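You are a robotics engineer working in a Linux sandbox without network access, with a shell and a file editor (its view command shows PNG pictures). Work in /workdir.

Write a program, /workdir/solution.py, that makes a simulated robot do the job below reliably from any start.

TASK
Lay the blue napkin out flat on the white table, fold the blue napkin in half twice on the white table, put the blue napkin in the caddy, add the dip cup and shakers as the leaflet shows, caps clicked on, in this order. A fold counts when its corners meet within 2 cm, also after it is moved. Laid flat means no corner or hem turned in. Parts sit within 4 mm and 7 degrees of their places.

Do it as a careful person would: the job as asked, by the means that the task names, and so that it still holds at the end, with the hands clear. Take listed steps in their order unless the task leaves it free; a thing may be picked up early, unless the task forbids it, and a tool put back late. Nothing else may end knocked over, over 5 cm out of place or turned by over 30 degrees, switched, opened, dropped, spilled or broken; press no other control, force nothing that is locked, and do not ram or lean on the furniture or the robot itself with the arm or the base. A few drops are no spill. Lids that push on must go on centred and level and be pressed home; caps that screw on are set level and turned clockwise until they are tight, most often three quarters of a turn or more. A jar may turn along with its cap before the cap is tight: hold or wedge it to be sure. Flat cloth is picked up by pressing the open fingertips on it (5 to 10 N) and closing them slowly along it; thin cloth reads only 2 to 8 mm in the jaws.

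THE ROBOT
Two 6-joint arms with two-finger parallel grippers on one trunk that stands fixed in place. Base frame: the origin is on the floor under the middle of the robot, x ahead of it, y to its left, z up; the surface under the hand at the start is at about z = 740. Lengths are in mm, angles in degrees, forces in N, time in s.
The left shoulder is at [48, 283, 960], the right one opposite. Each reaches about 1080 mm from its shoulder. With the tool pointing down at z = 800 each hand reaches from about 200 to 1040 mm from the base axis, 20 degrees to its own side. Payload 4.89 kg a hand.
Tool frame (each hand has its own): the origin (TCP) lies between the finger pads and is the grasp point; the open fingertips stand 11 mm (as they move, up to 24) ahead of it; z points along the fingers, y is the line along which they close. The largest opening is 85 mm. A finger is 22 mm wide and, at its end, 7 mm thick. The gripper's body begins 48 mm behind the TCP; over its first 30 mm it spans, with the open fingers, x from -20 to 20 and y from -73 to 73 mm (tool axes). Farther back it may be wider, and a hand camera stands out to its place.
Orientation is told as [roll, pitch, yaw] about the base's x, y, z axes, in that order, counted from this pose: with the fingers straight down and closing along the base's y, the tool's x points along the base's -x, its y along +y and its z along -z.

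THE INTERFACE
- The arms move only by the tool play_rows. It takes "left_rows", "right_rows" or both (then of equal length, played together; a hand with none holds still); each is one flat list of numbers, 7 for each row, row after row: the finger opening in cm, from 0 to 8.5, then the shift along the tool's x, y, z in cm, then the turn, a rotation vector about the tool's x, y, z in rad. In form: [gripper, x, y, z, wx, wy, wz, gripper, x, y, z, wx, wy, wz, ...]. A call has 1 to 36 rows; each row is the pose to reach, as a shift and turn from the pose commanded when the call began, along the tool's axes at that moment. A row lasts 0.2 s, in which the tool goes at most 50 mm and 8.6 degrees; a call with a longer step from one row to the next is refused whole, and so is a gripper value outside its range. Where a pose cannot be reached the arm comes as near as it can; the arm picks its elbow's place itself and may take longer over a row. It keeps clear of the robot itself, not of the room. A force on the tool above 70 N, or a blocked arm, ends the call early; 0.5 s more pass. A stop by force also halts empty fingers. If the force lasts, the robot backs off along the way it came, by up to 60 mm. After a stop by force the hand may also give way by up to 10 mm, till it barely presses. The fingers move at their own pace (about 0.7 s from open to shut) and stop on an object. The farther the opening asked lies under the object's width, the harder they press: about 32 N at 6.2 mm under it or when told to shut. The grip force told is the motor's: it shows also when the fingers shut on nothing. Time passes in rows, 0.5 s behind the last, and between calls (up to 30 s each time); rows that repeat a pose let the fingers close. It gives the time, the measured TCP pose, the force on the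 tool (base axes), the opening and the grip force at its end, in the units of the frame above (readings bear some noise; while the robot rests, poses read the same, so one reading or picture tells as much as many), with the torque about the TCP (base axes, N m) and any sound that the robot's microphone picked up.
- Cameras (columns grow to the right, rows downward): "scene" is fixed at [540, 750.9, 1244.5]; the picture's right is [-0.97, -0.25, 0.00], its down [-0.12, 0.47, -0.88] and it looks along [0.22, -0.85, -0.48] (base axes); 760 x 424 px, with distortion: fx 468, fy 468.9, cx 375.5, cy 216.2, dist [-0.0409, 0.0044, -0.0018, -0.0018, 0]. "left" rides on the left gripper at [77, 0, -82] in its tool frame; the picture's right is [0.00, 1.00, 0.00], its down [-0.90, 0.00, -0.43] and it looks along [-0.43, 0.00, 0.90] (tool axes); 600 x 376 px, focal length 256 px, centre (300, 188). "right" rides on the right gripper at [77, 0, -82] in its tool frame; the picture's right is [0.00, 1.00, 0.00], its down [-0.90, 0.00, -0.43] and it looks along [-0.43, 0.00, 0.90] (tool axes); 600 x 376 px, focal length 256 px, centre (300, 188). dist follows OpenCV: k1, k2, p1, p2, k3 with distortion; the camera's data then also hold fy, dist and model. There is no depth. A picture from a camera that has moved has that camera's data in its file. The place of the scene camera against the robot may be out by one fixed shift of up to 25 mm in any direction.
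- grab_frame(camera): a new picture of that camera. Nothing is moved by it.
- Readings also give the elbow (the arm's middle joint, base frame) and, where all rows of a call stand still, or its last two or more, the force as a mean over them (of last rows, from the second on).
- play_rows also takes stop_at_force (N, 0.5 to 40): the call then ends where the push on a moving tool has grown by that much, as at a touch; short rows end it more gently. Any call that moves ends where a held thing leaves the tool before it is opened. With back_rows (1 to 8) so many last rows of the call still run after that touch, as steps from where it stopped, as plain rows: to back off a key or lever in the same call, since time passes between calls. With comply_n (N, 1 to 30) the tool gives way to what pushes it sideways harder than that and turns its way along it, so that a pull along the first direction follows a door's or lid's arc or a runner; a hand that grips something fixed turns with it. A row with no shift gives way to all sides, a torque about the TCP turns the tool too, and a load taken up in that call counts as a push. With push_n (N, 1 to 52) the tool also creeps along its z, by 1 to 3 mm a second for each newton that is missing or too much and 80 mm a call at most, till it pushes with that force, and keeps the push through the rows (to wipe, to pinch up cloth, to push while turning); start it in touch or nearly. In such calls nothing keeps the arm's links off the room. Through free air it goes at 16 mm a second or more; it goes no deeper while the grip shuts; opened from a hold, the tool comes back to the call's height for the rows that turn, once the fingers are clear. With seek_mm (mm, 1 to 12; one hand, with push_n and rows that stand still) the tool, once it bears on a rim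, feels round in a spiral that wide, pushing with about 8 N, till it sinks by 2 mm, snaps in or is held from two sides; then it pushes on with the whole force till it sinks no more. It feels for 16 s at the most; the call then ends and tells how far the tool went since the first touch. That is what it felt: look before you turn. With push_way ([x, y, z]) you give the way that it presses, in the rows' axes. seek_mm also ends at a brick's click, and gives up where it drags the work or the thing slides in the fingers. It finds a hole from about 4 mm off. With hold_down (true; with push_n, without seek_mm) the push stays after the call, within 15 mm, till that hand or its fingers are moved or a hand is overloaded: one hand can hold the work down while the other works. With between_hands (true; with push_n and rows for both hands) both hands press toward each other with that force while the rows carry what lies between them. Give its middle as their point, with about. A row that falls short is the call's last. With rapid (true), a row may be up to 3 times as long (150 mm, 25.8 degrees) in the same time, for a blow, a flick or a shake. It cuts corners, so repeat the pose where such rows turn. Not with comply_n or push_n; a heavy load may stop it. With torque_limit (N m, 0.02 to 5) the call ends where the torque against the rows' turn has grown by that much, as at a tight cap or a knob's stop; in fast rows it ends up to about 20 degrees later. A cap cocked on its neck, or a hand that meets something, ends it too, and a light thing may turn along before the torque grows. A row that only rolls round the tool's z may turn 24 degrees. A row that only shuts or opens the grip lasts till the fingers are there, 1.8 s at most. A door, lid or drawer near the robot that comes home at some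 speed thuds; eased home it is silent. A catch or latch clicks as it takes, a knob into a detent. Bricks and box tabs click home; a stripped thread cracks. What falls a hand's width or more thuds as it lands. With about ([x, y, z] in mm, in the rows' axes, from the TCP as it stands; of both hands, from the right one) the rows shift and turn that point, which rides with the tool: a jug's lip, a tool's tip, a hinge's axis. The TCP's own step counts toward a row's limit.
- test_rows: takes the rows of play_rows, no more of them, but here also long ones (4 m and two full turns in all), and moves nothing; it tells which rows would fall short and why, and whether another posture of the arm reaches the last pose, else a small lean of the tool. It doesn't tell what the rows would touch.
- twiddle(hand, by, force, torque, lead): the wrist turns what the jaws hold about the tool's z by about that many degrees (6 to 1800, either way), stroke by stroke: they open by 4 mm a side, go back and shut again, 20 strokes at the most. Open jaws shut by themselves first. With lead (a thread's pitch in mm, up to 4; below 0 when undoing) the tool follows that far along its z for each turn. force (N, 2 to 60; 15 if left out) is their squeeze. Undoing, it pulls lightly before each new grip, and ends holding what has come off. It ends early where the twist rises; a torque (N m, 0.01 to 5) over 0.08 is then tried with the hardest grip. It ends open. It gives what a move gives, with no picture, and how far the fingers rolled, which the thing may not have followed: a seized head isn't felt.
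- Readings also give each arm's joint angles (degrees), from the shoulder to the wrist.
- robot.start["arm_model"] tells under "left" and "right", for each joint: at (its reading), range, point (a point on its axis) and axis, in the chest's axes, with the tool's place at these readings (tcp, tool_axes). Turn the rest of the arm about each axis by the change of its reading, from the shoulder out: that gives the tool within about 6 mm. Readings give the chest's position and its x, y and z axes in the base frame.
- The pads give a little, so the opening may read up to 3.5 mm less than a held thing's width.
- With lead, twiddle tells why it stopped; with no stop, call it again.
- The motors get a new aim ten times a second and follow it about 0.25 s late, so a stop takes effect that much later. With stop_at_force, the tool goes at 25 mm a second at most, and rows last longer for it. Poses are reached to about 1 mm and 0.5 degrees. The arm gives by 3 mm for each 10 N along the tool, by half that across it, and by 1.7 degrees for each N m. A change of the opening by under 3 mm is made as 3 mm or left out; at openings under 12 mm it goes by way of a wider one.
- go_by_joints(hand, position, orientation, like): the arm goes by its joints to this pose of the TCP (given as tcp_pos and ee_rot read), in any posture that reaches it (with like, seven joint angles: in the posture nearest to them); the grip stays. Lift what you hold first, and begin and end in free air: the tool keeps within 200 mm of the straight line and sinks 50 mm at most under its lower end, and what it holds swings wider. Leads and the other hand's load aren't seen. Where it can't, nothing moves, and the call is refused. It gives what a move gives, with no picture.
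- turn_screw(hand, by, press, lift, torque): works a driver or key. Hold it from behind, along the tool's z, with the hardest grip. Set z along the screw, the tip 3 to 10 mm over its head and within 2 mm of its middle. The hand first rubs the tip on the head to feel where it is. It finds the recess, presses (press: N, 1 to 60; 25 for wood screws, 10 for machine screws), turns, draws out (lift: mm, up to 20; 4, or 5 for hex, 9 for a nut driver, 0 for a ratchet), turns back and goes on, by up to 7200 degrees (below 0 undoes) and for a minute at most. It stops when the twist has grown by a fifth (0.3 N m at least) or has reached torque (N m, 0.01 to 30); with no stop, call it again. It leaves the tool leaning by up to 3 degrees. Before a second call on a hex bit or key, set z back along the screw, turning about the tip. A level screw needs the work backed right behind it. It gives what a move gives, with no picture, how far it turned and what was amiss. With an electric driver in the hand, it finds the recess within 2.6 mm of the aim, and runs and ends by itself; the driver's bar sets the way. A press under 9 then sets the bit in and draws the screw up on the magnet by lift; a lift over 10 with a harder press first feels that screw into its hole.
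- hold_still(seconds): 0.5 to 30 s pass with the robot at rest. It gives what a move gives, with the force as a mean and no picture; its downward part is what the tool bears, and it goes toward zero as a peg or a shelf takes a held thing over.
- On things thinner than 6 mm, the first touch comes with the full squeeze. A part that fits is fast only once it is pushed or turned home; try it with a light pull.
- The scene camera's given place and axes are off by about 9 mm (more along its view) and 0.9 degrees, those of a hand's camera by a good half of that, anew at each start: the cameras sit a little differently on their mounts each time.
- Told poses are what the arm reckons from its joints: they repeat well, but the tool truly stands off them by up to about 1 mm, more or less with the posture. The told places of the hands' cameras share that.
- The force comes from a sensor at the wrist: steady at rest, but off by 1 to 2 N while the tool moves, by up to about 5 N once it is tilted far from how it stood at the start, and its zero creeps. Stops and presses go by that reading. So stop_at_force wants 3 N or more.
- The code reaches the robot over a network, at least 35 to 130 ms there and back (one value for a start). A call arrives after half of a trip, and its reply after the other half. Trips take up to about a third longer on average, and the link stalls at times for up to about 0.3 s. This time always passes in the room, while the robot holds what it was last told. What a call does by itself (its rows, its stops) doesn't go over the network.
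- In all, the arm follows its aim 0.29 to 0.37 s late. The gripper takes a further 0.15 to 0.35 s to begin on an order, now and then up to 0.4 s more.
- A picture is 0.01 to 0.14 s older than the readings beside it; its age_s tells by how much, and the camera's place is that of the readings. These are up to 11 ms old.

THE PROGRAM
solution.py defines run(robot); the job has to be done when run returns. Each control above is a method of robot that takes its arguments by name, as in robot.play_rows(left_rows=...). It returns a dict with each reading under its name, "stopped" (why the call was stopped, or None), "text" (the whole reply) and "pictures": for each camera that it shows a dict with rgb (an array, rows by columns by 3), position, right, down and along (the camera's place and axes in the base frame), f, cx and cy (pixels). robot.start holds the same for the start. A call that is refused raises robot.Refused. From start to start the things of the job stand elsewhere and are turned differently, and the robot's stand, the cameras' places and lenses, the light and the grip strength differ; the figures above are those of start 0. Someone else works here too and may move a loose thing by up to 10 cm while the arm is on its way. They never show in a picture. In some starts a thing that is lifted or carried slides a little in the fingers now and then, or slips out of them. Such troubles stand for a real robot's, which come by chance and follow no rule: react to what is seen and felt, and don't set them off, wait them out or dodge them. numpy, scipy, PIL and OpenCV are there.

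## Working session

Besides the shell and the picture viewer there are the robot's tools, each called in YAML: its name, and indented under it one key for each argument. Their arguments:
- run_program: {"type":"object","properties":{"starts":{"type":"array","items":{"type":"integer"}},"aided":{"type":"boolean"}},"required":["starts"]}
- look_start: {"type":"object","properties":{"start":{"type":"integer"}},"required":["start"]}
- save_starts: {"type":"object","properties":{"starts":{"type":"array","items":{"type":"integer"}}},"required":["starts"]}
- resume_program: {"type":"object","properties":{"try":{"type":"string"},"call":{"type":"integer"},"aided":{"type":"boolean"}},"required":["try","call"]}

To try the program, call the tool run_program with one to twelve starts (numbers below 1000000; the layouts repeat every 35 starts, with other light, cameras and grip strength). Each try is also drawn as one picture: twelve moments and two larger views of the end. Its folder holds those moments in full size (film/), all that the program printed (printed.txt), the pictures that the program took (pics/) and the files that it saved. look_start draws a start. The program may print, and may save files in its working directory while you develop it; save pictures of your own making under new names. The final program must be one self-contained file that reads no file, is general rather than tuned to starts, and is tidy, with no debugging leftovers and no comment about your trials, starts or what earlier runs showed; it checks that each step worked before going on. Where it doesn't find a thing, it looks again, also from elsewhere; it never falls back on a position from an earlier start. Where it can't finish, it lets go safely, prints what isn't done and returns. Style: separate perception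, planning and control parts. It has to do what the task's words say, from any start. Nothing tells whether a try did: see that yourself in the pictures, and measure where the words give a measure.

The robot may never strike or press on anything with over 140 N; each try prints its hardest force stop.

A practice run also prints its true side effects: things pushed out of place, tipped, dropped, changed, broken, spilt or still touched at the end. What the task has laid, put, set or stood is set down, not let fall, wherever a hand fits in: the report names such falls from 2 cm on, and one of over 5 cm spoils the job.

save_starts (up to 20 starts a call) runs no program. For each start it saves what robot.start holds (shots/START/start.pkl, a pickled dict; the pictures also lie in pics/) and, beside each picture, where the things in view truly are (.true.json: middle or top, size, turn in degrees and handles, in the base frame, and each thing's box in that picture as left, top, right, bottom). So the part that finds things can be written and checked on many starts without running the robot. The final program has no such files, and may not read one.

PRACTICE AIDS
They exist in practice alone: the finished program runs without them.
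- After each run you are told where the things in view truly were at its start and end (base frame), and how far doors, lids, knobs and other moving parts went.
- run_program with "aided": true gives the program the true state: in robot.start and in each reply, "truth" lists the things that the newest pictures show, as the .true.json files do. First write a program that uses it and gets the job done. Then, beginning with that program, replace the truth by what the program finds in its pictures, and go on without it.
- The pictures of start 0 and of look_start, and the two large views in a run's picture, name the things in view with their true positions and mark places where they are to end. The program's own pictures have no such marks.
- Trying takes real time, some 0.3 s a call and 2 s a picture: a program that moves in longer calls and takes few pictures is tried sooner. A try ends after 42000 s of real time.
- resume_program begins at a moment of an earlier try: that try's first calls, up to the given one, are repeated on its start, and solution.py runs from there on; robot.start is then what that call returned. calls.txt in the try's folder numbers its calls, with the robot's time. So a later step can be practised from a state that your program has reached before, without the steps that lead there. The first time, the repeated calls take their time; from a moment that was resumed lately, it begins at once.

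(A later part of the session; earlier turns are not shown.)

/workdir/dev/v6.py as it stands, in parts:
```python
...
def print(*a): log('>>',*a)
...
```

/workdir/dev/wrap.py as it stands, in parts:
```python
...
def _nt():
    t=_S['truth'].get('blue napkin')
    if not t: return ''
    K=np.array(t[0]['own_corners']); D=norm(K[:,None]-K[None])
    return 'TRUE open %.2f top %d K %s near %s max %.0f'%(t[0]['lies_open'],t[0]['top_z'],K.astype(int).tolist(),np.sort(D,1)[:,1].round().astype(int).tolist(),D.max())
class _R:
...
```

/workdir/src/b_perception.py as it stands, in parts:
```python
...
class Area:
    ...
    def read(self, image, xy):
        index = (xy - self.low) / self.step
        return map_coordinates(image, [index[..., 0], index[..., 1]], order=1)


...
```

run_program:
  starts: [122,123,124,125,126,127,128,129,130,131,132,133]
  aided: true

```text
start 122: the program ran to its end; ended at 1242 s after 556 calls; force stops 0; side effects: taster napkin on the floor; picture: runs/050_start122/film.png
truly, at the start (base frame, mm): blue napkin middle [830.0, 210.0, 758.0], its own corners [[736.0, 257.0, 741.0], [730.0, 156.0, 755.0], [926.0, 158.0, 741.0], [888.0, 310.0, 741.0]], 26% lying open; white table top [820.0, -55.0, 740.0], turned 0.0 degrees; caddy top [657.0, -365.0, 745.0], turned -90.0 degrees; salt shaker middle [702.0, 105.0, 775.0], turned -59.0 degrees; pepper shaker middle [569.0, 255.0, 775.0], turned -56.0 degrees; dip cup middle [636.0, 37.0, 762.0], turned -87.0 degrees; shaker cap middle [623.0, 392.0, 748.0], turned 96.0 degrees; shaker cap middle [689.0, 332.0, 748.0], turned -161.0 degrees; caddy middle [689.0, -365.0, 754.0], turned -90.0 degrees; caddy leaflet middle [1035.0, -177.0, 873.0], turned -88.0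 degrees
truly, at the end (base frame, mm): blue napkin middle [397.0, 35.0, 8.0], its own corners [[357.0, 81.0, 16.0], [321.0, 37.0, 6.0], [289.0, 87.0, 1.0], [332.0, 114.0, 15.0]], 27% lying open; white table top [820.0, -55.0, 740.0], turned 0.0 degrees; caddy top [658.0, -365.0, 745.0], turned -90.0 degrees; salt shaker middle [789.0, 353.0, 775.0], turned -59.0 degrees; pepper shaker middle [560.0, 317.0, 775.0], turned -57.0 degrees; dip cup middle [715.0, 425.0, 762.0], turned -88.0 degrees; shaker cap middle [623.0, 392.0, 748.0], turned 96.0 degrees; shaker cap middle [689.0, 332.0, 748.0], turned -161.0 degrees; caddy middle [690.0, -365.0, 754.0], turned -90.0 degrees

start 123: the program ran to its end; ended at 1643 s after 669 calls; force stops 0; side effects: none; picture: runs/050_start123/film.png
truly, at the start (base frame, mm): blue napkin middle [830.0, 210.0, 758.0], its own corners [[736.0, 257.0, 741.0], [730.0, 156.0, 755.0], [926.0, 158.0, 741.0], [888.0, 310.0, 741.0]], 26% lying open; white table top [820.0, -55.0, 740.0], turned 0.0 degrees; caddy top [657.0, -365.0, 745.0], turned -90.0 degrees; salt shaker middle [596.0, 304.0, 775.0], turned -73.0 degrees; pepper shaker middle [801.0, 415.0, 775.0], turned -66.0 degrees; dip cup middle [635.0, 212.0, 762.0], turned 173.0 degrees; shaker cap middle [754.0, 309.0, 748.0], turned 83.0 degrees; shaker cap middle [677.0, 330.0, 748.0], turned 11.0 degrees; caddy middle [689.0, -365.0, 754.0], turned -90.0 degrees; caddy leaflet middle [1001.0, -205.0, 873.0], turned -84.0 degrees
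truly, at the end (base frame, mm): blue napkin middle [659.0, -367.0, 749.0], its own corners [[584.0, -295.0, 758.0], [585.0, -299.0, 777.0], [582.0, -290.0, 759.0], [611.0, -321.0, 756.0]], 25% lying open; white table top [820.0, -55.0, 740.0], turned 0.0 degrees; caddy top [657.0, -365.0, 745.0], turned -90.0 degrees; salt shaker middle [596.0, 304.0, 775.0], turned -73.0 degrees; pepper shaker middle [801.0, 415.0, 775.0], turned -66.0 degrees; dip cup middle [585.0, 401.0, 762.0], turned 173.0 degrees; shaker cap middle [754.0, 309.0, 748.0], turned 83.0 degrees; shaker cap middle [677.0, 330.0, 748.0], turned 11.0 degrees; caddy middle [689.0, -365.0, 754.0], turned -90.0 degrees; caddy leaflet middle [1001.0, -205.0, 873.0], turned -84.0 degrees

start 124: the program ran to its end; ended at 1839 s after 760 calls; force stops 0; side effects: none; picture: runs/050_start124/film.png
truly, at the start (base frame, mm): blue napkin middle [884.0, 207.0, 757.0], its own corners [[786.0, 254.0, 741.0], [781.0, 142.0, 744.0], [990.0, 166.0, 741.0], [914.0, 318.0, 741.0]], 28% lying open; white table top [820.0, -105.0, 740.0], turned 0.0 degrees; caddy top [657.0, -415.0, 745.0], turned -90.0 degrees; salt shaker middle [614.0, 320.0, 775.0], turned -83.0 degrees; pepper shaker middle [866.0, 373.0, 775.0], turned -138.0 degrees; dip cup middle [685.0, 288.0, 762.0], turned -59.0 degrees; shaker cap middle [565.0, 427.0, 748.0], turned 44.0 degrees; shaker cap middle [730.0, 17.0, 748.0], turned 5.0 degrees; caddy middle [689.0, -415.0, 754.0], turned -90.0 degrees; caddy leaflet middle [993.0, -184.0, 873.0], turned -103.0 degrees
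truly, at the end (base frame, mm): blue napkin middle [653.0, -418.0, 749.0], its own corners [[556.0, -357.0, 752.0], [581.0, -345.0, 746.0], [588.0, -325.0, 755.0], [590.0, -326.0, 749.0]], 26% lying open; white table top [820.0, -105.0, 740.0], turned 0.0 degrees; caddy top [657.0, -415.0, 745.0], turned -90.0 degrees; salt shaker middle [614.0, 320.0, 775.0], turned -83.0 degrees; pepper shaker middle [866.0, 373.0, 775.0], turned -138.0 degrees; dip cup middle [685.0, 288.0, 762.0], turned -59.0 degrees; shaker cap middle [565.0, 427.0, 748.0], turned 44.0 degrees; shaker cap middle [775.0, 339.0, 748.0], turned 7.0 degrees; caddy middle [689.0, -415.0, 754.0], turned -90.0 degrees; caddy leaflet middle [993.0, -184.0, 873.0], turned -103.0 degrees

start 125: the program ran to its end; ended at 2454 s after 1051 calls; force stops 0; side effects: none; picture: runs/050_start125/film.png
truly, at the start (base frame, mm): blue napkin middle [803.0, 202.0, 761.0], its own corners [[726.0, 252.0, 741.0], [708.0, 157.0, 753.0], [881.0, 119.0, 741.0], [907.0, 256.0, 741.0]], 25% lying open; white table top [820.0, -55.0, 740.0], turned 0.0 degrees; caddy top [657.0, -365.0, 745.0], turned -90.0 degrees; salt shaker middle [571.0, 388.0, 775.0], turned 152.0 degrees; pepper shaker middle [622.0, 133.0, 775.0], turned -82.0 degrees; dip cup middle [656.0, 347.0, 762.0], turned 149.0 degrees; shaker cap middle [649.0, 230.0, 748.0], turned 77.0 degrees; shaker cap middle [827.0, 398.0, 748.0], turned -4.0 degrees; caddy middle [689.0, -365.0, 754.0], turned -90.0 degrees
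truly, at the end (base frame, mm): blue napkin middle [649.0, -361.0, 749.0], its own corners [[562.0, -281.0, 760.0], [558.0, -285.0, 758.0], [579.0, -287.0, 746.0], [584.0, -284.0, 746.0]], 27% lying open; white table top [820.0, -55.0, 740.0], turned 0.0 degrees; caddy top [657.0, -365.0, 745.0], turned -90.0 degrees; salt shaker middle [571.0, 388.0, 775.0], turned 152.0 degrees; pepper shaker middle [634.0, 462.0, 775.0], turned -80.0 degrees; dip cup middle [656.0, 347.0, 762.0], turned 149.0 degrees; shaker cap middle [730.0, 415.0, 748.0], turned 77.0 degrees; shaker cap middle [827.0, 398.0, 748.0], turned -4.0 degrees; caddy middle [689.0, -365.0, 754.0], turned -90.0 degrees; caddy leaflet middle [1017.0, -137.0, 873.0], turned -90.0 degrees

start 126: the program ran to its end; ended at 1430 s after 606 calls; force stops 0; side effects: none; picture: runs/050_start126/film.png
truly, at the start (base frame, mm): blue napkin middle [866.0, 225.0, 759.0], its own corners [[747.0, 276.0, 741.0], [782.0, 178.0, 757.0], [943.0, 165.0, 741.0], [931.0, 317.0, 744.0]], 24% lying open; white table top [820.0, -55.0, 740.0], turned 0.0 degrees; caddy top [657.0, -365.0, 745.0], turned -90.0 degrees; salt shaker middle [579.0, 423.0, 775.0], turned -172.0 degrees; pepper shaker middle [671.0, 83.0, 775.0], turned 106.0 degrees; dip cup middle [600.0, 145.0, 762.0], turned 55.0 degrees; shaker cap middle [797.0, 355.0, 748.0], turned 33.0 degrees; shaker cap middle [686.0, 313.0, 748.0], turned 3.0 degrees; caddy middle [689.0, -365.0, 754.0], turned -90.0 degrees
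truly, at the end (base frame, mm): blue napkin middle [617.0, 8.0, 746.0], its own corners [[568.0, -107.0, 741.0], [576.0, -103.0, 746.0], [525.0, -3.0, 757.0], [494.0, 11.0, 750.0]], 31% lying open; white table top [820.0, -55.0, 740.0], turned 0.0 degrees; caddy top [657.0, -365.0, 745.0], turned -90.0 degrees; salt shaker middle [579.0, 423.0, 775.0], turned -172.0 degrees; pepper shaker middle [681.0, 413.0, 775.0], turned 107.0 degrees; dip cup middle [587.0, 318.0, 762.0], turned 51.0 degrees; shaker cap middle [797.0, 355.0, 748.0], turned 33.0 degrees; shaker cap middle [686.0, 313.0, 748.0], turned 3.0 degrees; caddy leaflet middle [985.0, -195.0, 873.0], turned -87.0 degrees

start 127: the program ran to its end; ended at 1814 s after 773 calls; force stops 1, the hardest at 193 N; side effects: taster napkin is still touched; picture: runs/050_start127/film.png
truly, at the start (base frame, mm): blue napkin middle [769.0, 195.0, 757.0], its own corners [[706.0, 254.0, 741.0], [648.0, 168.0, 741.0], [873.0, 144.0, 741.0], [867.0, 287.0, 741.0]], 27% lying open; white table top [820.0, -5.0, 740.0], turned 0.0 degrees; caddy top [657.0, -315.0, 745.0], turned -90.0 degrees; salt shaker middle [615.0, 510.0, 775.0], turned 42.0 degrees; pepper shaker middle [628.0, 202.0, 775.0], turned -93.0 degrees; dip cup middle [633.0, 271.0, 762.0], turned 5.0 degrees; shaker cap middle [789.0, 375.0, 748.0], turned 151.0 degrees; shaker cap middle [861.0, 534.0, 748.0], turned -73.0 degrees; caddy middle [689.0, -315.0, 754.0], turned -90.0 degrees; caddy leaflet middle [1002.0, -52.0, 873.0], turned -95.0 degrees
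truly, at the end (base frame, mm): blue napkin middle [435.0, -400.0, 853.0], its own corners [[377.0, -466.0, 1008.0], [469.0, -419.0, 758.0], [475.0, -319.0, 660.0], [433.0, -347.0, 789.0]], 10% lying open; white table top [820.0, -5.0, 740.0], turned 0.0 degrees; caddy top [657.0, -315.0, 745.0], turned -90.0 degrees; salt shaker middle [615.0, 510.0, 775.0], turned 42.0 degrees; pepper shaker middle [550.0, 416.0, 775.0], turned -92.0 degrees; dip cup middle [632.0, 366.0, 762.0], turned 5.0 degrees; shaker cap middle [789.0, 375.0, 748.0], turned 151.0 degrees; shaker cap middle [861.0, 534.0, 748.0], turned -73.0 degrees; caddy middle [689.0, -315.0, 754.0], turned -90.0 degrees

start 128: the program ran to its end; ended at 1681 s after 720 calls; force stops 0; side effects: none; picture: runs/050_start128/film.png
truly, at the start (base frame, mm): blue napkin middle [849.0, 227.0, 759.0], its own corners [[773.0, 277.0, 741.0], [749.0, 192.0, 744.0], [911.0, 192.0, 741.0], [954.0, 280.0, 741.0]], 24% lying open; white table top [820.0, -55.0, 740.0], turned 0.0 degrees; caddy top [657.0, -365.0, 745.0], turned -90.0 degrees; salt shaker middle [669.0, 358.0, 775.0], turned -180.0 degrees; pepper shaker middle [666.0, 238.0, 775.0], turned 5.0 degrees; dip cup middle [816.0, 320.0, 762.0], turned -28.0 degrees; shaker cap middle [600.0, 284.0, 748.0], turned 82.0 degrees; shaker cap middle [690.0, 18.0, 748.0], turned -84.0 degrees; caddy middle [689.0, -365.0, 754.0], turned -90.0 degrees
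truly, at the end (base frame, mm): blue napkin middle [660.0, -353.0, 749.0], its own corners [[573.0, -272.0, 749.0], [590.0, -282.0, 746.0], [580.0, -276.0, 746.0], [582.0, -275.0, 746.0]], 26% lying open; white table top [820.0, -55.0, 740.0], turned 0.0 degrees; caddy top [657.0, -365.0, 745.0], turned -90.0 degrees; salt shaker middle [669.0, 358.0, 775.0], turned -180.0 degrees; pepper shaker middle [574.0, 378.0, 775.0], turned 8.0 degrees; dip cup middle [816.0, 320.0, 762.0], turned -28.0 degrees; shaker cap middle [600.0, 284.0, 748.0], turned 82.0 degrees; shaker cap middle [753.0, 402.0, 748.0], turned -93.0 degrees; caddy middle [689.0, -365.0, 754.0], turned -90.0 degrees; caddy leaflet middle [992.0, -126.0, 873.0], turned -95.0 degrees

start 129: the program ran to its end; ended at 2041 s after 849 calls; force stops 0; side effects: none; picture: runs/050_start129/film.png
truly, at the start (base frame, mm): blue napkin middle [877.0, 319.0, 756.0], its own corners [[787.0, 378.0, 741.0], [777.0, 270.0, 748.0], [961.0, 296.0, 741.0], [957.0, 412.0, 741.0]], 24% lying open; white table top [820.0, -5.0, 740.0], turned 0.0 degrees; caddy top [657.0, -315.0, 745.0], turned -90.0 degrees; salt shaker middle [558.0, 289.0, 775.0], turned 3.0 degrees; pepper shaker middle [661.0, 349.0, 775.0], turned -15.0 degrees; dip cup middle [804.0, 445.0, 762.0], turned 147.0 degrees; shaker cap middle [566.0, 397.0, 748.0], turned 91.0 degrees; shaker cap middle [668.0, 159.0, 748.0], turned -54.0 degrees; caddy middle [689.0, -315.0, 754.0], turned -90.0 degrees
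truly, at the end (base frame, mm): blue napkin middle [660.0, -315.0, 750.0], its own corners [[580.0, -391.0, 752.0], [578.0, -386.0, 757.0], [582.0, -383.0, 755.0], [584.0, -390.0, 753.0]], 24% lying open; white table top [820.0, -5.0, 740.0], turned 0.0 degrees; caddy top [657.0, -315.0, 745.0], turned -90.0 degrees; salt shaker middle [648.0, 453.0, 775.0], turned 3.0 degrees; pepper shaker middle [661.0, 349.0, 775.0], turned -15.0 degrees; dip cup middle [804.0, 445.0, 762.0], turned 147.0 degrees; shaker cap middle [566.0, 397.0, 748.0], turned 91.0 degrees; shaker cap middle [692.0, 268.0, 748.0], turned -63.0 degrees; caddy middle [689.0, -315.0, 754.0], turned -90.0 degrees; caddy leaflet middle [956.0, -48.0, 873.0], turned -91.0 degrees

start 130: the program ran to its end; ended at 2685 s after 1136 calls; force stops 0; side effects: none; picture: runs/050_start130/film.png
truly, at the start (base frame, mm): blue napkin middle [847.0, 238.0, 758.0], its own corners [[766.0, 281.0, 741.0], [769.0, 175.0, 741.0], [900.0, 218.0, 741.0], [926.0, 307.0, 741.0]], 24% lying open; white table top [820.0, -55.0, 740.0], turned 0.0 degrees; caddy top [657.0, -365.0, 745.0], turned -90.0 degrees; salt shaker middle [666.0, 317.0, 775.0], turned 129.0 degrees; pepper shaker middle [665.0, 28.0, 775.0], turned -75.0 degrees; dip cup middle [641.0, 136.0, 762.0], turned -73.0 degrees; shaker cap middle [593.0, 296.0, 748.0], turned -55.0 degrees; shaker cap middle [859.0, 388.0, 748.0], turned -15.0 degrees; caddy middle [689.0, -365.0, 754.0], turned -90.0 degrees; caddy leaflet middle [991.0, -85.0, 873.0], turned -84.0 degrees
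truly, at the end (base frame, mm): blue napkin middle [716.0, -30.0, 744.0], its own corners [[875.0, -152.0, 741.0], [811.0, 143.0, 752.0], [536.0, 106.0, 749.0], [603.0, -144.0, 741.0]], 75% lying open; white table top [820.0, -55.0, 740.0], turned 0.0 degrees; caddy top [657.0, -365.0, 745.0], turned -90.0 degrees; salt shaker middle [666.0, 317.0, 775.0], turned 129.0 degrees; pepper shaker middle [597.0, 390.0, 775.0], turned -75.0 degrees; dip cup middle [753.0, 366.0, 762.0], turned -74.0 degrees; shaker cap middle [593.0, 296.0, 748.0], turned -55.0 degrees; shaker cap middle [859.0, 388.0, 748.0], turned -15.0 degrees; caddy middle [689.0, -365.0, 754.0], turned -90.0 degrees

start 131: the program ran to its end; ended at 1208 s after 498 calls; force stops 0; side effects: none; picture: runs/050_start131/film.png
truly, at the start (base frame, mm): blue napkin middle [842.0, 239.0, 759.0], its own corners [[738.0, 295.0, 741.0], [747.0, 189.0, 748.0], [945.0, 205.0, 741.0], [862.0, 336.0, 741.0]], 25% lying open; white table top [820.0, -55.0, 740.0], turned 0.0 degrees; caddy top [657.0, -365.0, 745.0], turned -90.0 degrees; salt shaker middle [646.0, 114.0, 775.0], turned 26.0 degrees; pepper shaker middle [674.0, 424.0, 775.0], turned -172.0 degrees; dip cup middle [662.0, 203.0, 762.0], turned 124.0 degrees; shaker cap middle [722.0, 339.0, 748.0], turned 86.0 degrees; shaker cap middle [667.0, 486.0, 748.0], turned -176.0 degrees
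truly, at the end (base frame, mm): blue napkin middle [626.0, 9.0, 746.0], its own corners [[552.0, -80.0, 748.0], [515.0, 20.0, 746.0], [509.0, 9.0, 741.0], [572.0, -97.0, 743.0]], 29% lying open; white table top [820.0, -55.0, 740.0], turned 0.0 degrees; caddy top [657.0, -365.0, 745.0], turned -90.0 degrees; salt shaker middle [552.0, 391.0, 775.0], turned 26.0 degrees; pepper shaker middle [674.0, 424.0, 775.0], turned -172.0 degrees; dip cup middle [622.0, 321.0, 762.0], turned 123.0 degrees; shaker cap middle [722.0, 339.0, 748.0], turned 86.0 degrees; shaker cap middle [667.0, 486.0, 748.0], turned -176.0 degrees; caddy leaflet middle [990.0, -126.0, 873.0], turned -98.0 degrees

start 132: the program ran to its end; ended at 2344 s after 969 calls; force stops 0; side effects: none; picture: runs/050_start132/film.png
truly, at the start (base frame, mm): blue napkin middle [830.0, 210.0, 758.0], its own corners [[736.0, 257.0, 741.0], [730.0, 156.0, 755.0], [926.0, 158.0, 741.0], [888.0, 310.0, 741.0]], 26% lying open; white table top [820.0, -55.0, 740.0], turned 0.0 degrees; caddy top [657.0, -365.0, 745.0], turned -90.0 degrees; salt shaker middle [731.0, 101.0, 775.0], turned -147.0 degrees; pepper shaker middle [934.0, 335.0, 775.0], turned 31.0 degrees; dip cup middle [916.0, 401.0, 762.0], turned 89.0 degrees; shaker cap middle [636.0, 323.0, 748.0], turned -131.0 degrees; shaker cap middle [774.0, 422.0, 748.0], turned -81.0 degrees; caddy middle [689.0, -365.0, 754.0], turned -90.0 degrees
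truly, at the end (base frame, mm): blue napkin middle [655.0, -365.0, 748.0], its own corners [[577.0, -289.0, 746.0], [573.0, -286.0, 749.0], [565.0, -297.0, 751.0], [569.0, -299.0, 757.0]], 26% lying open; white table top [820.0, -55.0, 740.0], turned 0.0 degrees; caddy top [657.0, -365.0, 745.0], turned -90.0 degrees; salt shaker middle [825.0, 343.0, 775.0], turned -147.0 degrees; pepper shaker middle [934.0, 335.0, 775.0], turned 31.0 degrees; dip cup middle [916.0, 401.0, 762.0], turned 89.0 degrees; shaker cap middle [636.0, 323.0, 748.0], turned -131.0 degrees; shaker cap middle [774.0, 422.0, 748.0], turned -81.0 degrees; caddy middle [689.0, -365.0, 754.0], turned -90.0 degrees; caddy leaflet middle [961.0, -206.0, 873.0], turned -88.0 degrees

start 133: the program ran to its end; ended at 2663 s after 1099 calls; force stops 0; side effects: none; picture: runs/050_start133/film.png
truly, at the start (base frame, mm): blue napkin middle [853.0, 222.0, 760.0], its own corners [[779.0, 252.0, 741.0], [765.0, 151.0, 741.0], [928.0, 206.0, 754.0], [915.0, 309.0, 741.0]], 23% lying open; white table top [820.0, -105.0, 740.0], turned 0.0 degrees; caddy top [657.0, -415.0, 745.0], turned -90.0 degrees; salt shaker middle [588.0, 128.0, 775.0], turned -38.0 degrees; pepper shaker middle [555.0, 409.0, 775.0], turned -147.0 degrees; dip cup middle [660.0, 328.0, 762.0], turned -76.0 degrees; shaker cap middle [678.0, 129.0, 748.0], turned -135.0 degrees; shaker cap middle [760.0, 351.0, 748.0], turned 143.0 degrees; caddy middle [689.0, -415.0, 754.0], turned -90.0 degrees; caddy leaflet middle [979.0, -170.0, 873.0], turned -90.0 degrees
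truly, at the end (base frame, mm): blue napkin middle [666.0, -417.0, 751.0], its own corners [[616.0, -348.0, 772.0], [614.0, -347.0, 772.0], [573.0, -415.0, 753.0], [606.0, -345.0, 764.0]], 23% lying open; white table top [820.0, -105.0, 740.0], turned 0.0 degrees; caddy top [657.0, -415.0, 745.0], turned -90.0 degrees; salt shaker middle [658.0, 425.0, 775.0], turned -38.0 degrees; pepper shaker middle [555.0, 409.0, 775.0], turned -147.0 degrees; dip cup middle [660.0, 328.0, 762.0], turned -76.0 degrees; shaker cap middle [585.0, 270.0, 748.0], turned -138.0 degrees; shaker cap middle [760.0, 351.0, 748.0], turned 143.0 degrees; caddy middle [689.0, -415.0, 754.0], turned -90.0 degrees; caddy leaflet middle [979.0, -170.0, 873.0], turned -90.0 degrees
```

```bash
cd /workdir; python3 dev/cyc.py 050 | cut -c1-250
```

```text
50_122.0 72 72 14 0 32 25 9 t610 F1< 5>(  0,  4)(  3,  4) 169x338 |F2<23>(  5, -5)(-12,-16)(  4, -0) 170x172 |T<34>(-19,  3)(-31,  5)(-28, 12) 169x167 2.5 2.5 10.8 3.2 / 4.8 2.8 
50_122.1 72 40 9 0 32 0 9 t166 F1<19>(  2,-10)( 12,-13) 162x339 |F2<18>( -7,  4)( -8, -2)(-16, -4) 167x165 4.0 4.0 2.8 3.2 / stopped in row 10 (right hand): the held thing left the tool
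50_122.2 72 40 9 25 32 25 9 / the napkin was not found on the table
50_123.0 72 40 9 0 32 0 9 t150 F1<15>(  1,  4)(  9,-10) 167x337 |F2< 8>(  0, -0)( -5, -5)( -7, -1) 167x165 |T<20>(  3,-12)( -4,  4)( -7,  2) 171x164 3.7 3.7 8.1 3.2 / 2.8 3.2 
50_123.1 60 60 14 0 32 0 9 t577 F1<10>( -1,  3)( 10,  1) 170x333 |F2<35>( 20, -0)(-10,-18)(  4, -5) 171x168 |T<50>( -2, 15)( -8, 10)( 26, 42) 168x170 2.8 2.3 2.3 2.3 / 2.3 4.4 
50_123.2 72 72 9 25 32 25 9 t356 F1< 8>(  3,  5)(  4,  1) 165x337 |F2<10>(  9, -4)(  6, -7)(  0, -2) 166x168 |T<43>(  3,  9)(  2,  5)( 29, 31) 167x169 2.3 2.3 3.2 3.2 / 2.8 2.3 
50_124.0 60 60 14 25 32 25 9 t219 F1<13>(  5, 12)(  5,  5) 168x339 |F2<32>(  7, -7)(-18,-26)( -1, -6) 177x173 |T<43>( -6, 16)(-25, 30)(  6,  1) 185x176 2.4 2.4 2.8 2.8 / 4.0 3.6 
50_124.1 72 40 14 0 32 0 9 t686 F1<13>(  3, -0)(  8, -6) 167x339 |F2<46>( 15, 14)( 13,  7)(-22,-13) 179x177 |T<26>( 11,-17)(  3,-12)(-10, -2) 174x174 3.6 3.2 6.8 2.8 / 8.0 2.4 
50_124.2 60 40 14 25 32 0 9 t285 F1<14>(  4, -0)(  1,-12) 167x340 |F2<49>(  8, 12)(  4,  5)(-32,-16) 189x177 |T<46>(  7,-20)(  9,-19)(-25, 12) 185x181 2.8 2.4 2.8 2.8 / 2.8 2.4 
50_125.0 72 72 9 25 32 25 9 t270 F1<14>(  1, -1)(  6, -6) 165x339 |F2<141> 2.9 2.9 9.9 1.9 / 
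50_125.1 72 40 14 25 32 0 9 t294 F1<29>(  5, 19)(-17, 23) 175x344 |F2<32>( 28, 16)(  9, 17)( 23,  5) 165x169 |T<35>(  2,-28)(-16,-18)( 14, -1) 166x162 1.6 1.6 6.4 3.5 / 4.5 3.8 
50_125.2 72 40 9 25 32 25 9 t1325 F1<13>( -0, -4)( -2, -6) 168x339 |F2<15>( -3,  3)( -5,  1)( -7, -2) 166x168 |T<29>(-22, -3)(-26,  1)( -5,  3) 178x167 3.2 3.2 6.7 3.2 / 2.6 3.2 
50_126.0 60 60 9 25 32 0 9 t315 F1<31>(  1, 19)(-25, 18) 177x351 |F2<77> |T<72> 2.7 2.7 2.1 1.5 / 2.7 3.6 
50_126.1 60 40 9 0 32 0 9 t407 F1<12>(  7,  8)( -1, -0) 165x340 |F2<20>( 11,  4)( -7, -3)( -2, -0) 166x168 |T<45>(  0,-44)( -9,-41)( -7,-39) 164x165 4.5 4.5 2.7 3.3 / 5.7 3.3 
50_126.2 72 40 9 25 32 0 9 t191 F1<16>(  0,  3)(  2, -6) 167x340 |F2<140> 3.3 3.3 9.6 2.4 / 
50_127.0 60 60 9 0 32 0 9 t157 F1<13>(  1,  9)(  3,  1) 170x333 |F2<38>( 11,  1)(-20,-20)(  0, -4) 182x165 |T<28>(  1,  1)(-19, 14)(  6,  2) 182x165 2.5 2.9 2.9 2.9 / 4.0 3.2 
50_127.1 72 40 9 0 32 25 9 t590 F1<12>(  3, -8)(  9, -7) 165x337 |F2<16>( -2, -8)( -6,-15)( -8, -5) 168x169 |T<10>(  3, -7)(  1, -3)(  1, -5) 167x165 2.1 2.1 7.6 3.2 / 3.2 4.4 
50_127.2 60 60 14 25 32 0 9 / 12 tries were not enough for the napkin folded in the caddy
50_128.0 60 60 9 0 32 0 9 t283 F1<13>(  3, -1)(  9,-10) 167x344 |F2<100> 2.3 2.7 10.1 9.2 / 
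50_128.1 60 60 9 0 32 0 9 t481 F1< 9>(  5,  2)(  6, -4) 167x335 |F2<25>( 12,  4)(  2, -3)(-10, -7) 170x170 |T<31>(-12, -8)(-26, -2)(-30,  6) 182x167 2.3 2.3 2.7 2.7 / 7.6 2.3 
50_128.2 72 72 9 25 32 0 9 t351 F1<14>(  4, -5)(  8,-10) 168x339 |F2<17>( -8,  7)(-10, -1)(-10, -4) 169x166 |T<20>(-17,-10)( -8, -7)(-10, -6) 173x163 2.7 2.3 2.7 2.7 / 2.3 2.7 
50_129.0 60 40 14 25 32 0 9 / the left hand pinched no cloth
50_129.1 60 60 9 25 32 25 9 t211 F1<23>(-20, -8)(  2,-21) 175x345 |F2<37>(-23,  0)( -5, 18)(-34, -4) 175x175 |T<25>(-21, -1)(-10,-15)(-16, -4) 176x168 9.1 8.8 2.9 2.9 / 3.2 3.5 
50_129.2 60 40 9 0 32 0 9 t816 F1<10>(  4,  1)(  9,  3) 165x343 |F2<22>( 10,  1)( -6,-14)(  1, -7) 165x164 |T< 9>( -2,  5)(  2,  8)(  4,  1) 167x161 2.4 2.4 2.9 2.4 / 3.2 2.9 
50_130.0 72 40 14 0 32 0 9 t221 F1< 9>(  5, -1)(  2, -7) 166x339 |F2<10>( -3, -2)( -3, -7)( -6, -0) 167x167 |T<29>(  7, -0)(  6,  6)(  4, 15) 169x166 3.6 3.6 8.8 3.1 / 2.9 3.6 
50_130.1 60 40 14 0 32 25 9 t515 F1<15>( -1, -8)(  6,-13) 168x340 |F2<26>(  5,  9)(-11, -6)(-16, -5) 175x165 |T<89> 4.3 4.0 5.2 2.9 / 2.9 3.6 
50_130.2 72 72 9 0 32 0 9 / 12 tries were not enough for the napkin folded in the caddy
50_131.0 60 40 14 0 32 0 9 t156 F1< 9>(  3,  1)(  4, -5) 169x340 |F2<49>(  6,  2)(  1, -6)(-32,-29) 184x174 |T<54>( -6,-23)(  1,-20)(-20, 28) 172x163 3.7 3.7 7.1 6.5 / 4.4 2.4 
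50_131.1 60 40 9 25 32 0 9 t328 F1< 9>(  4, -1)( -1, -4) 167x339 |F2<50>(  4,  8)(  0, -2)(-32,-27) 182x175 |T<227> 5.1 4.4 6.5 5.4 / 9.5 9.5 
50_131.2 72 72 14 25 32 0 9 t200 F1<17>(  3, -3)(  9,-15) 168x344 |F2<130> 3.1 3.1 9.2 8.5 / 
50_132.0 60 40 9 0 32 0 9 t271 F1< 5>(  4,  2)(  1, -3) 171x336 |F2<31>( 11,  5)( -7, -4)(-16,-11) 178x167 |T<73> 3.6 3.2 2.8 2.8 / 2.8 3.2 
50_132.1 60 40 14 25 32 25 9 t589 F1< 9>(  0,  5)( -1, -3) 169x338 |F2<14>(  8,  4)( -2, -0)( -4,  1) 167x167 |T<153> 3.2 3.2 2.8 2.8 / 9.9 9.9 
50_132.2 72 72 14 0 32 0 9 t911 F1<10>(  3,  9)( -3, -1) 166x338 |F2<18>( 10,  1)( -1, -1)( -2,  5) 165x168 |T<17>( -8, 10)(-12,  8)( -4, -3) 167x171 6.9 5.6 6.9 3.2 / 5.6 3.2 
50_133.0 60 60 14 25 32 0 9 t210 F1< 9>(  6,  6)(  5,  5) 166x341 |F2<34>(  4,  7)(-11, -3)(-14,-22) 177x175 |T<89> 10.1 3.9 3.1 2.8 / 8.7 8.7 
50_133.1 60 60 9 0 32 25 9 / 12 tries were not enough for the napkin folded in the caddy
50_133.2 72 72 14 0 32 0 9 t559 F1< 9>(  1, -4)( -3, -9) 168x336 |F2<15>( -8,  1)( -6, -2)(-15,  3) 166x167 |T<82> 6.7 2.5 2.8 3.1 / 3.1 3.9 
```

```bash
cd /workdir; grep -h ">>" runs/050*/log.txt | sed 's/^\[[^]]*\] //' | cut -c1-130 | sort | uniq -c | sort -rn | head -30; for s in 122 127; do echo == $s; grep -n -B7 -m1 -E "force of|not found" runs/050_start$s/log.txt | cut -c1-240 | sed 's/sides.*cover/cover/; s/array//g; s/TRUE open//'; done
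```

```text
      5 >> trying again: the right hand pinched no cloth
      5 >> trying again: the left hand pinched no cloth
      3 >> trying again: the shaker cap is not in the fingers
      3 >> CYCLE 12 tries were not enough for the napkin folded in the caddy
      2 >> trying again: stopped in row 2 (right hand): the held thing left the tool; the commanded pose is now the measured one
      2 >> trying again: stopped in row 2 (left hand): the held thing left the tool; the commanded pose is now the measured one
      1 >> trying again: the pepper shaker is no longer where it was seen
      1 >> trying again: the napkin was lost while it was dragged out
      1 >> CYCLE the napkin was not found on the table
      1 >> CYCLE the left hand pinched no cloth
      1 >> CYCLE stopped in row 10 (right hand): the held thing left the tool; the commanded pose is now the measured one
== 122
128-[1164 c520 2898s] napkin [640. -18.] size [167.9 165.6] ang 6 cover 0.237  0.26 top 765 K [[574, -110, 744], [573, -104, 744], [565, -102, 748], [581, -106, 754]] near [6, 6, 9, 13] max 18
129-[1168 c522 2901s] see_caddy [ 689.7 -365.3] -0.21
130-[1190 c530 3033s] wipe ('right', ([640., -18.]), ([559.7,  -7.5]), 96)
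131-[1203 c533 3105s] shut ('right', 6.0)
132-[1206 c534 3134s]    note: play_rows stopped in row 10 (right hand): the held thing left the tool; the commanded pose is now the measured one
133-[1206 c534 3134s] >> CYCLE stopped in row 10 (right hand): the held thing left the tool; the commanded pose is now the measured one
134-[1212 c537 3139s] recover
135:[1238 c555 3158s] >> CYCLE the napkin was not found on the table
== 127
```

```bash
cd /workdir; python3 dev/fs.py 050 F2,T 50_130.1 50_132.0 50_133.2 50_132.1 50_123.2 50_126.1; for r in 038_start108 050_start123 050_start131 050_start127; do head -1 runs/$r/cycles.jsonl | python3 -c "
import json,sys; R=json.loads(sys.stdin.read()); print('$r',[(k,R[k]['call']) for k in ('flat','F1','F2') if k in R], R['flat']['K'])"; done; grep -n -B3 -A3 "193\|force above\|overload" runs/050_start127/log.txt | grep -v marks | cut -c1-230 | sed 's/sides.*cover/cover/; s/array//g; s/TRUE open//' | head -24
```

```text
038_start108 [('flat', 134), ('F1', 149), ('F2', 164)] [[848.0, 108.0, 748.0], [520.0, 102.0, 741.0], [519.0, -226.0, 741.0], [852.0, -218.0, 747.0]]
050_start123 [('flat', 129), ('F1', 144), ('F2', 162)] [[522.0, -149.0, 755.0], [516.0, 171.0, 741.0], [845.0, 177.0, 742.0], [847.0, -155.0, 750.0]]
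050_start131 [('flat', 135), ('F1', 150), ('F2', 168)] [[522.0, -176.0, 747.0], [517.0, 155.0, 741.0], [851.0, 160.0, 749.0], [855.0, -170.0, 748.0]]
050_start127 [('flat', 136), ('F1', 151), ('F2', 169)] [[512.0, -125.0, 741.0], [515.0, 200.0, 750.0], [844.0, 204.0, 748.0], [841.0, -124.0, 749.0]]
1:[35 c18 36s] calibrate Caddy(middle=([ 688.3, -314.9]), angle=np.float64(0.23741881930195358)) Table(front=np.float64(502.3490251626678), left_end=None, work_y=np.float64(43.10712829055245)) {'left': ([ 2.5, -0.3, -6.6
2-[41 c22 45s] napkin [777.5 196.7] size [263.2 177.6] ang -2 cover 0.261  0.27 top 796 K [[706, 254, 741], [648, 168, 741], [873, 144, 741], [867, 287, 741]] near [104, 104, 143, 143] max 
3:[47 c26 50s] napkin [778.5 193.9] size [265.1 174.2] ang 1 cover 0.246  0.27 top 796 K [[706, 254, 741], [648, 168, 741], [873, 144, 741], [867, 287, 741]] near [104, 104, 143, 143] max 2
4-[64 c39 81s] see_parts True 617.1071282905525 [('sha', 859, 532), ('sal', 613, 507), ('sha', 787, 372), ('dip', 631, 268), ('pep', 624, 200)]
5-[74 c41 90s] pinpoint dip cup [631.1 271.4] err[-1.9  0.4] z762 tilt0
6-[92 c51 108s] set_down left dip cup [631.3 368.1] -65 err[-0.7  2.1] z762 tilt0
7-[95 c53 112s] pinpoint pepper shaker [625.6 199.8] err[-2.4 -2.2] z775 tilt0
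8-[112 c60 133s] set_down left pepper shaker [547.3 416.1] -10 err[-2.7  0.1] z775 tilt0
9:[117 c64 139s] napkin [778.5 193.7] size [265.  173.3] ang 1 cover 0.246  0.27 top 796 K [[706, 254, 741], [648, 168, 741], [873, 144, 741], [867, 287, 741]] near [104, 104, 143, 143] max
10-[135 c77 167s] see_parts True 617.1071282905525 [('sha', 859, 532), ('sha', 787, 373), ('sal', 613, 508), ('dip', 630, 365), ('pep', 549, 416)]
11-[145 c81 176s] napkin [778.5 194. ] size [265.1 174.2] ang 1 cover 0.247  0.27 top 796 K [[706, 254, 741], [648, 168, 741], [873, 144, 741], [867, 287, 741]] near [104, 104, 143, 143] ma
12-[161 c86 228s] shut ('left', 8.7)
13-[162 c87 233s] pinch ('left', ([657.7, 173.1]), -80, 8.4)
14-[177 c93 325s] napkin [671.2 103.4] size [171.7 431.9] ang -2 cover 0.391  0.40 top 780 K [[684, 116, 741], [678, 275, 772], [678, -1, 741], [613, -114, 741]] near [117, 162, 117, 130] m
15:[193 c97 441s] shut ('right', 10.1)
16-[194 c98 449s] pinch ('right', ([744.5,  20.2]), 56, 9.7)
17-[199 c100 484s] pull_taut 320
18-[209 c103 532s] shake_out
--
39-[418 c181 1133s] shut ('right', 4.0)
40-[421 c182 1152s] take_by_crease
41-[431 c185 1213s] lay_in_tray
42:[441 c193 1222s] napkin [ 651.9 -306.3] size [182.4 165.1] ang -4 cover 0.245  0.26 top 764 K [[575, -385, 746], [576, -384, 756], [556, -371, 746], [581, -383, 747]] near [6, 10, 24, 6]
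43-[446 c197 1227s] napkin [ 651.2 -305.2] size [182.1 171.6] ang -4 cover 0.251  0.26 top 764 K [[575, -385, 746], [576, -384, 756], [556, -371, 746], [581, -383, 747]] near [6, 10, 24, 6]
```

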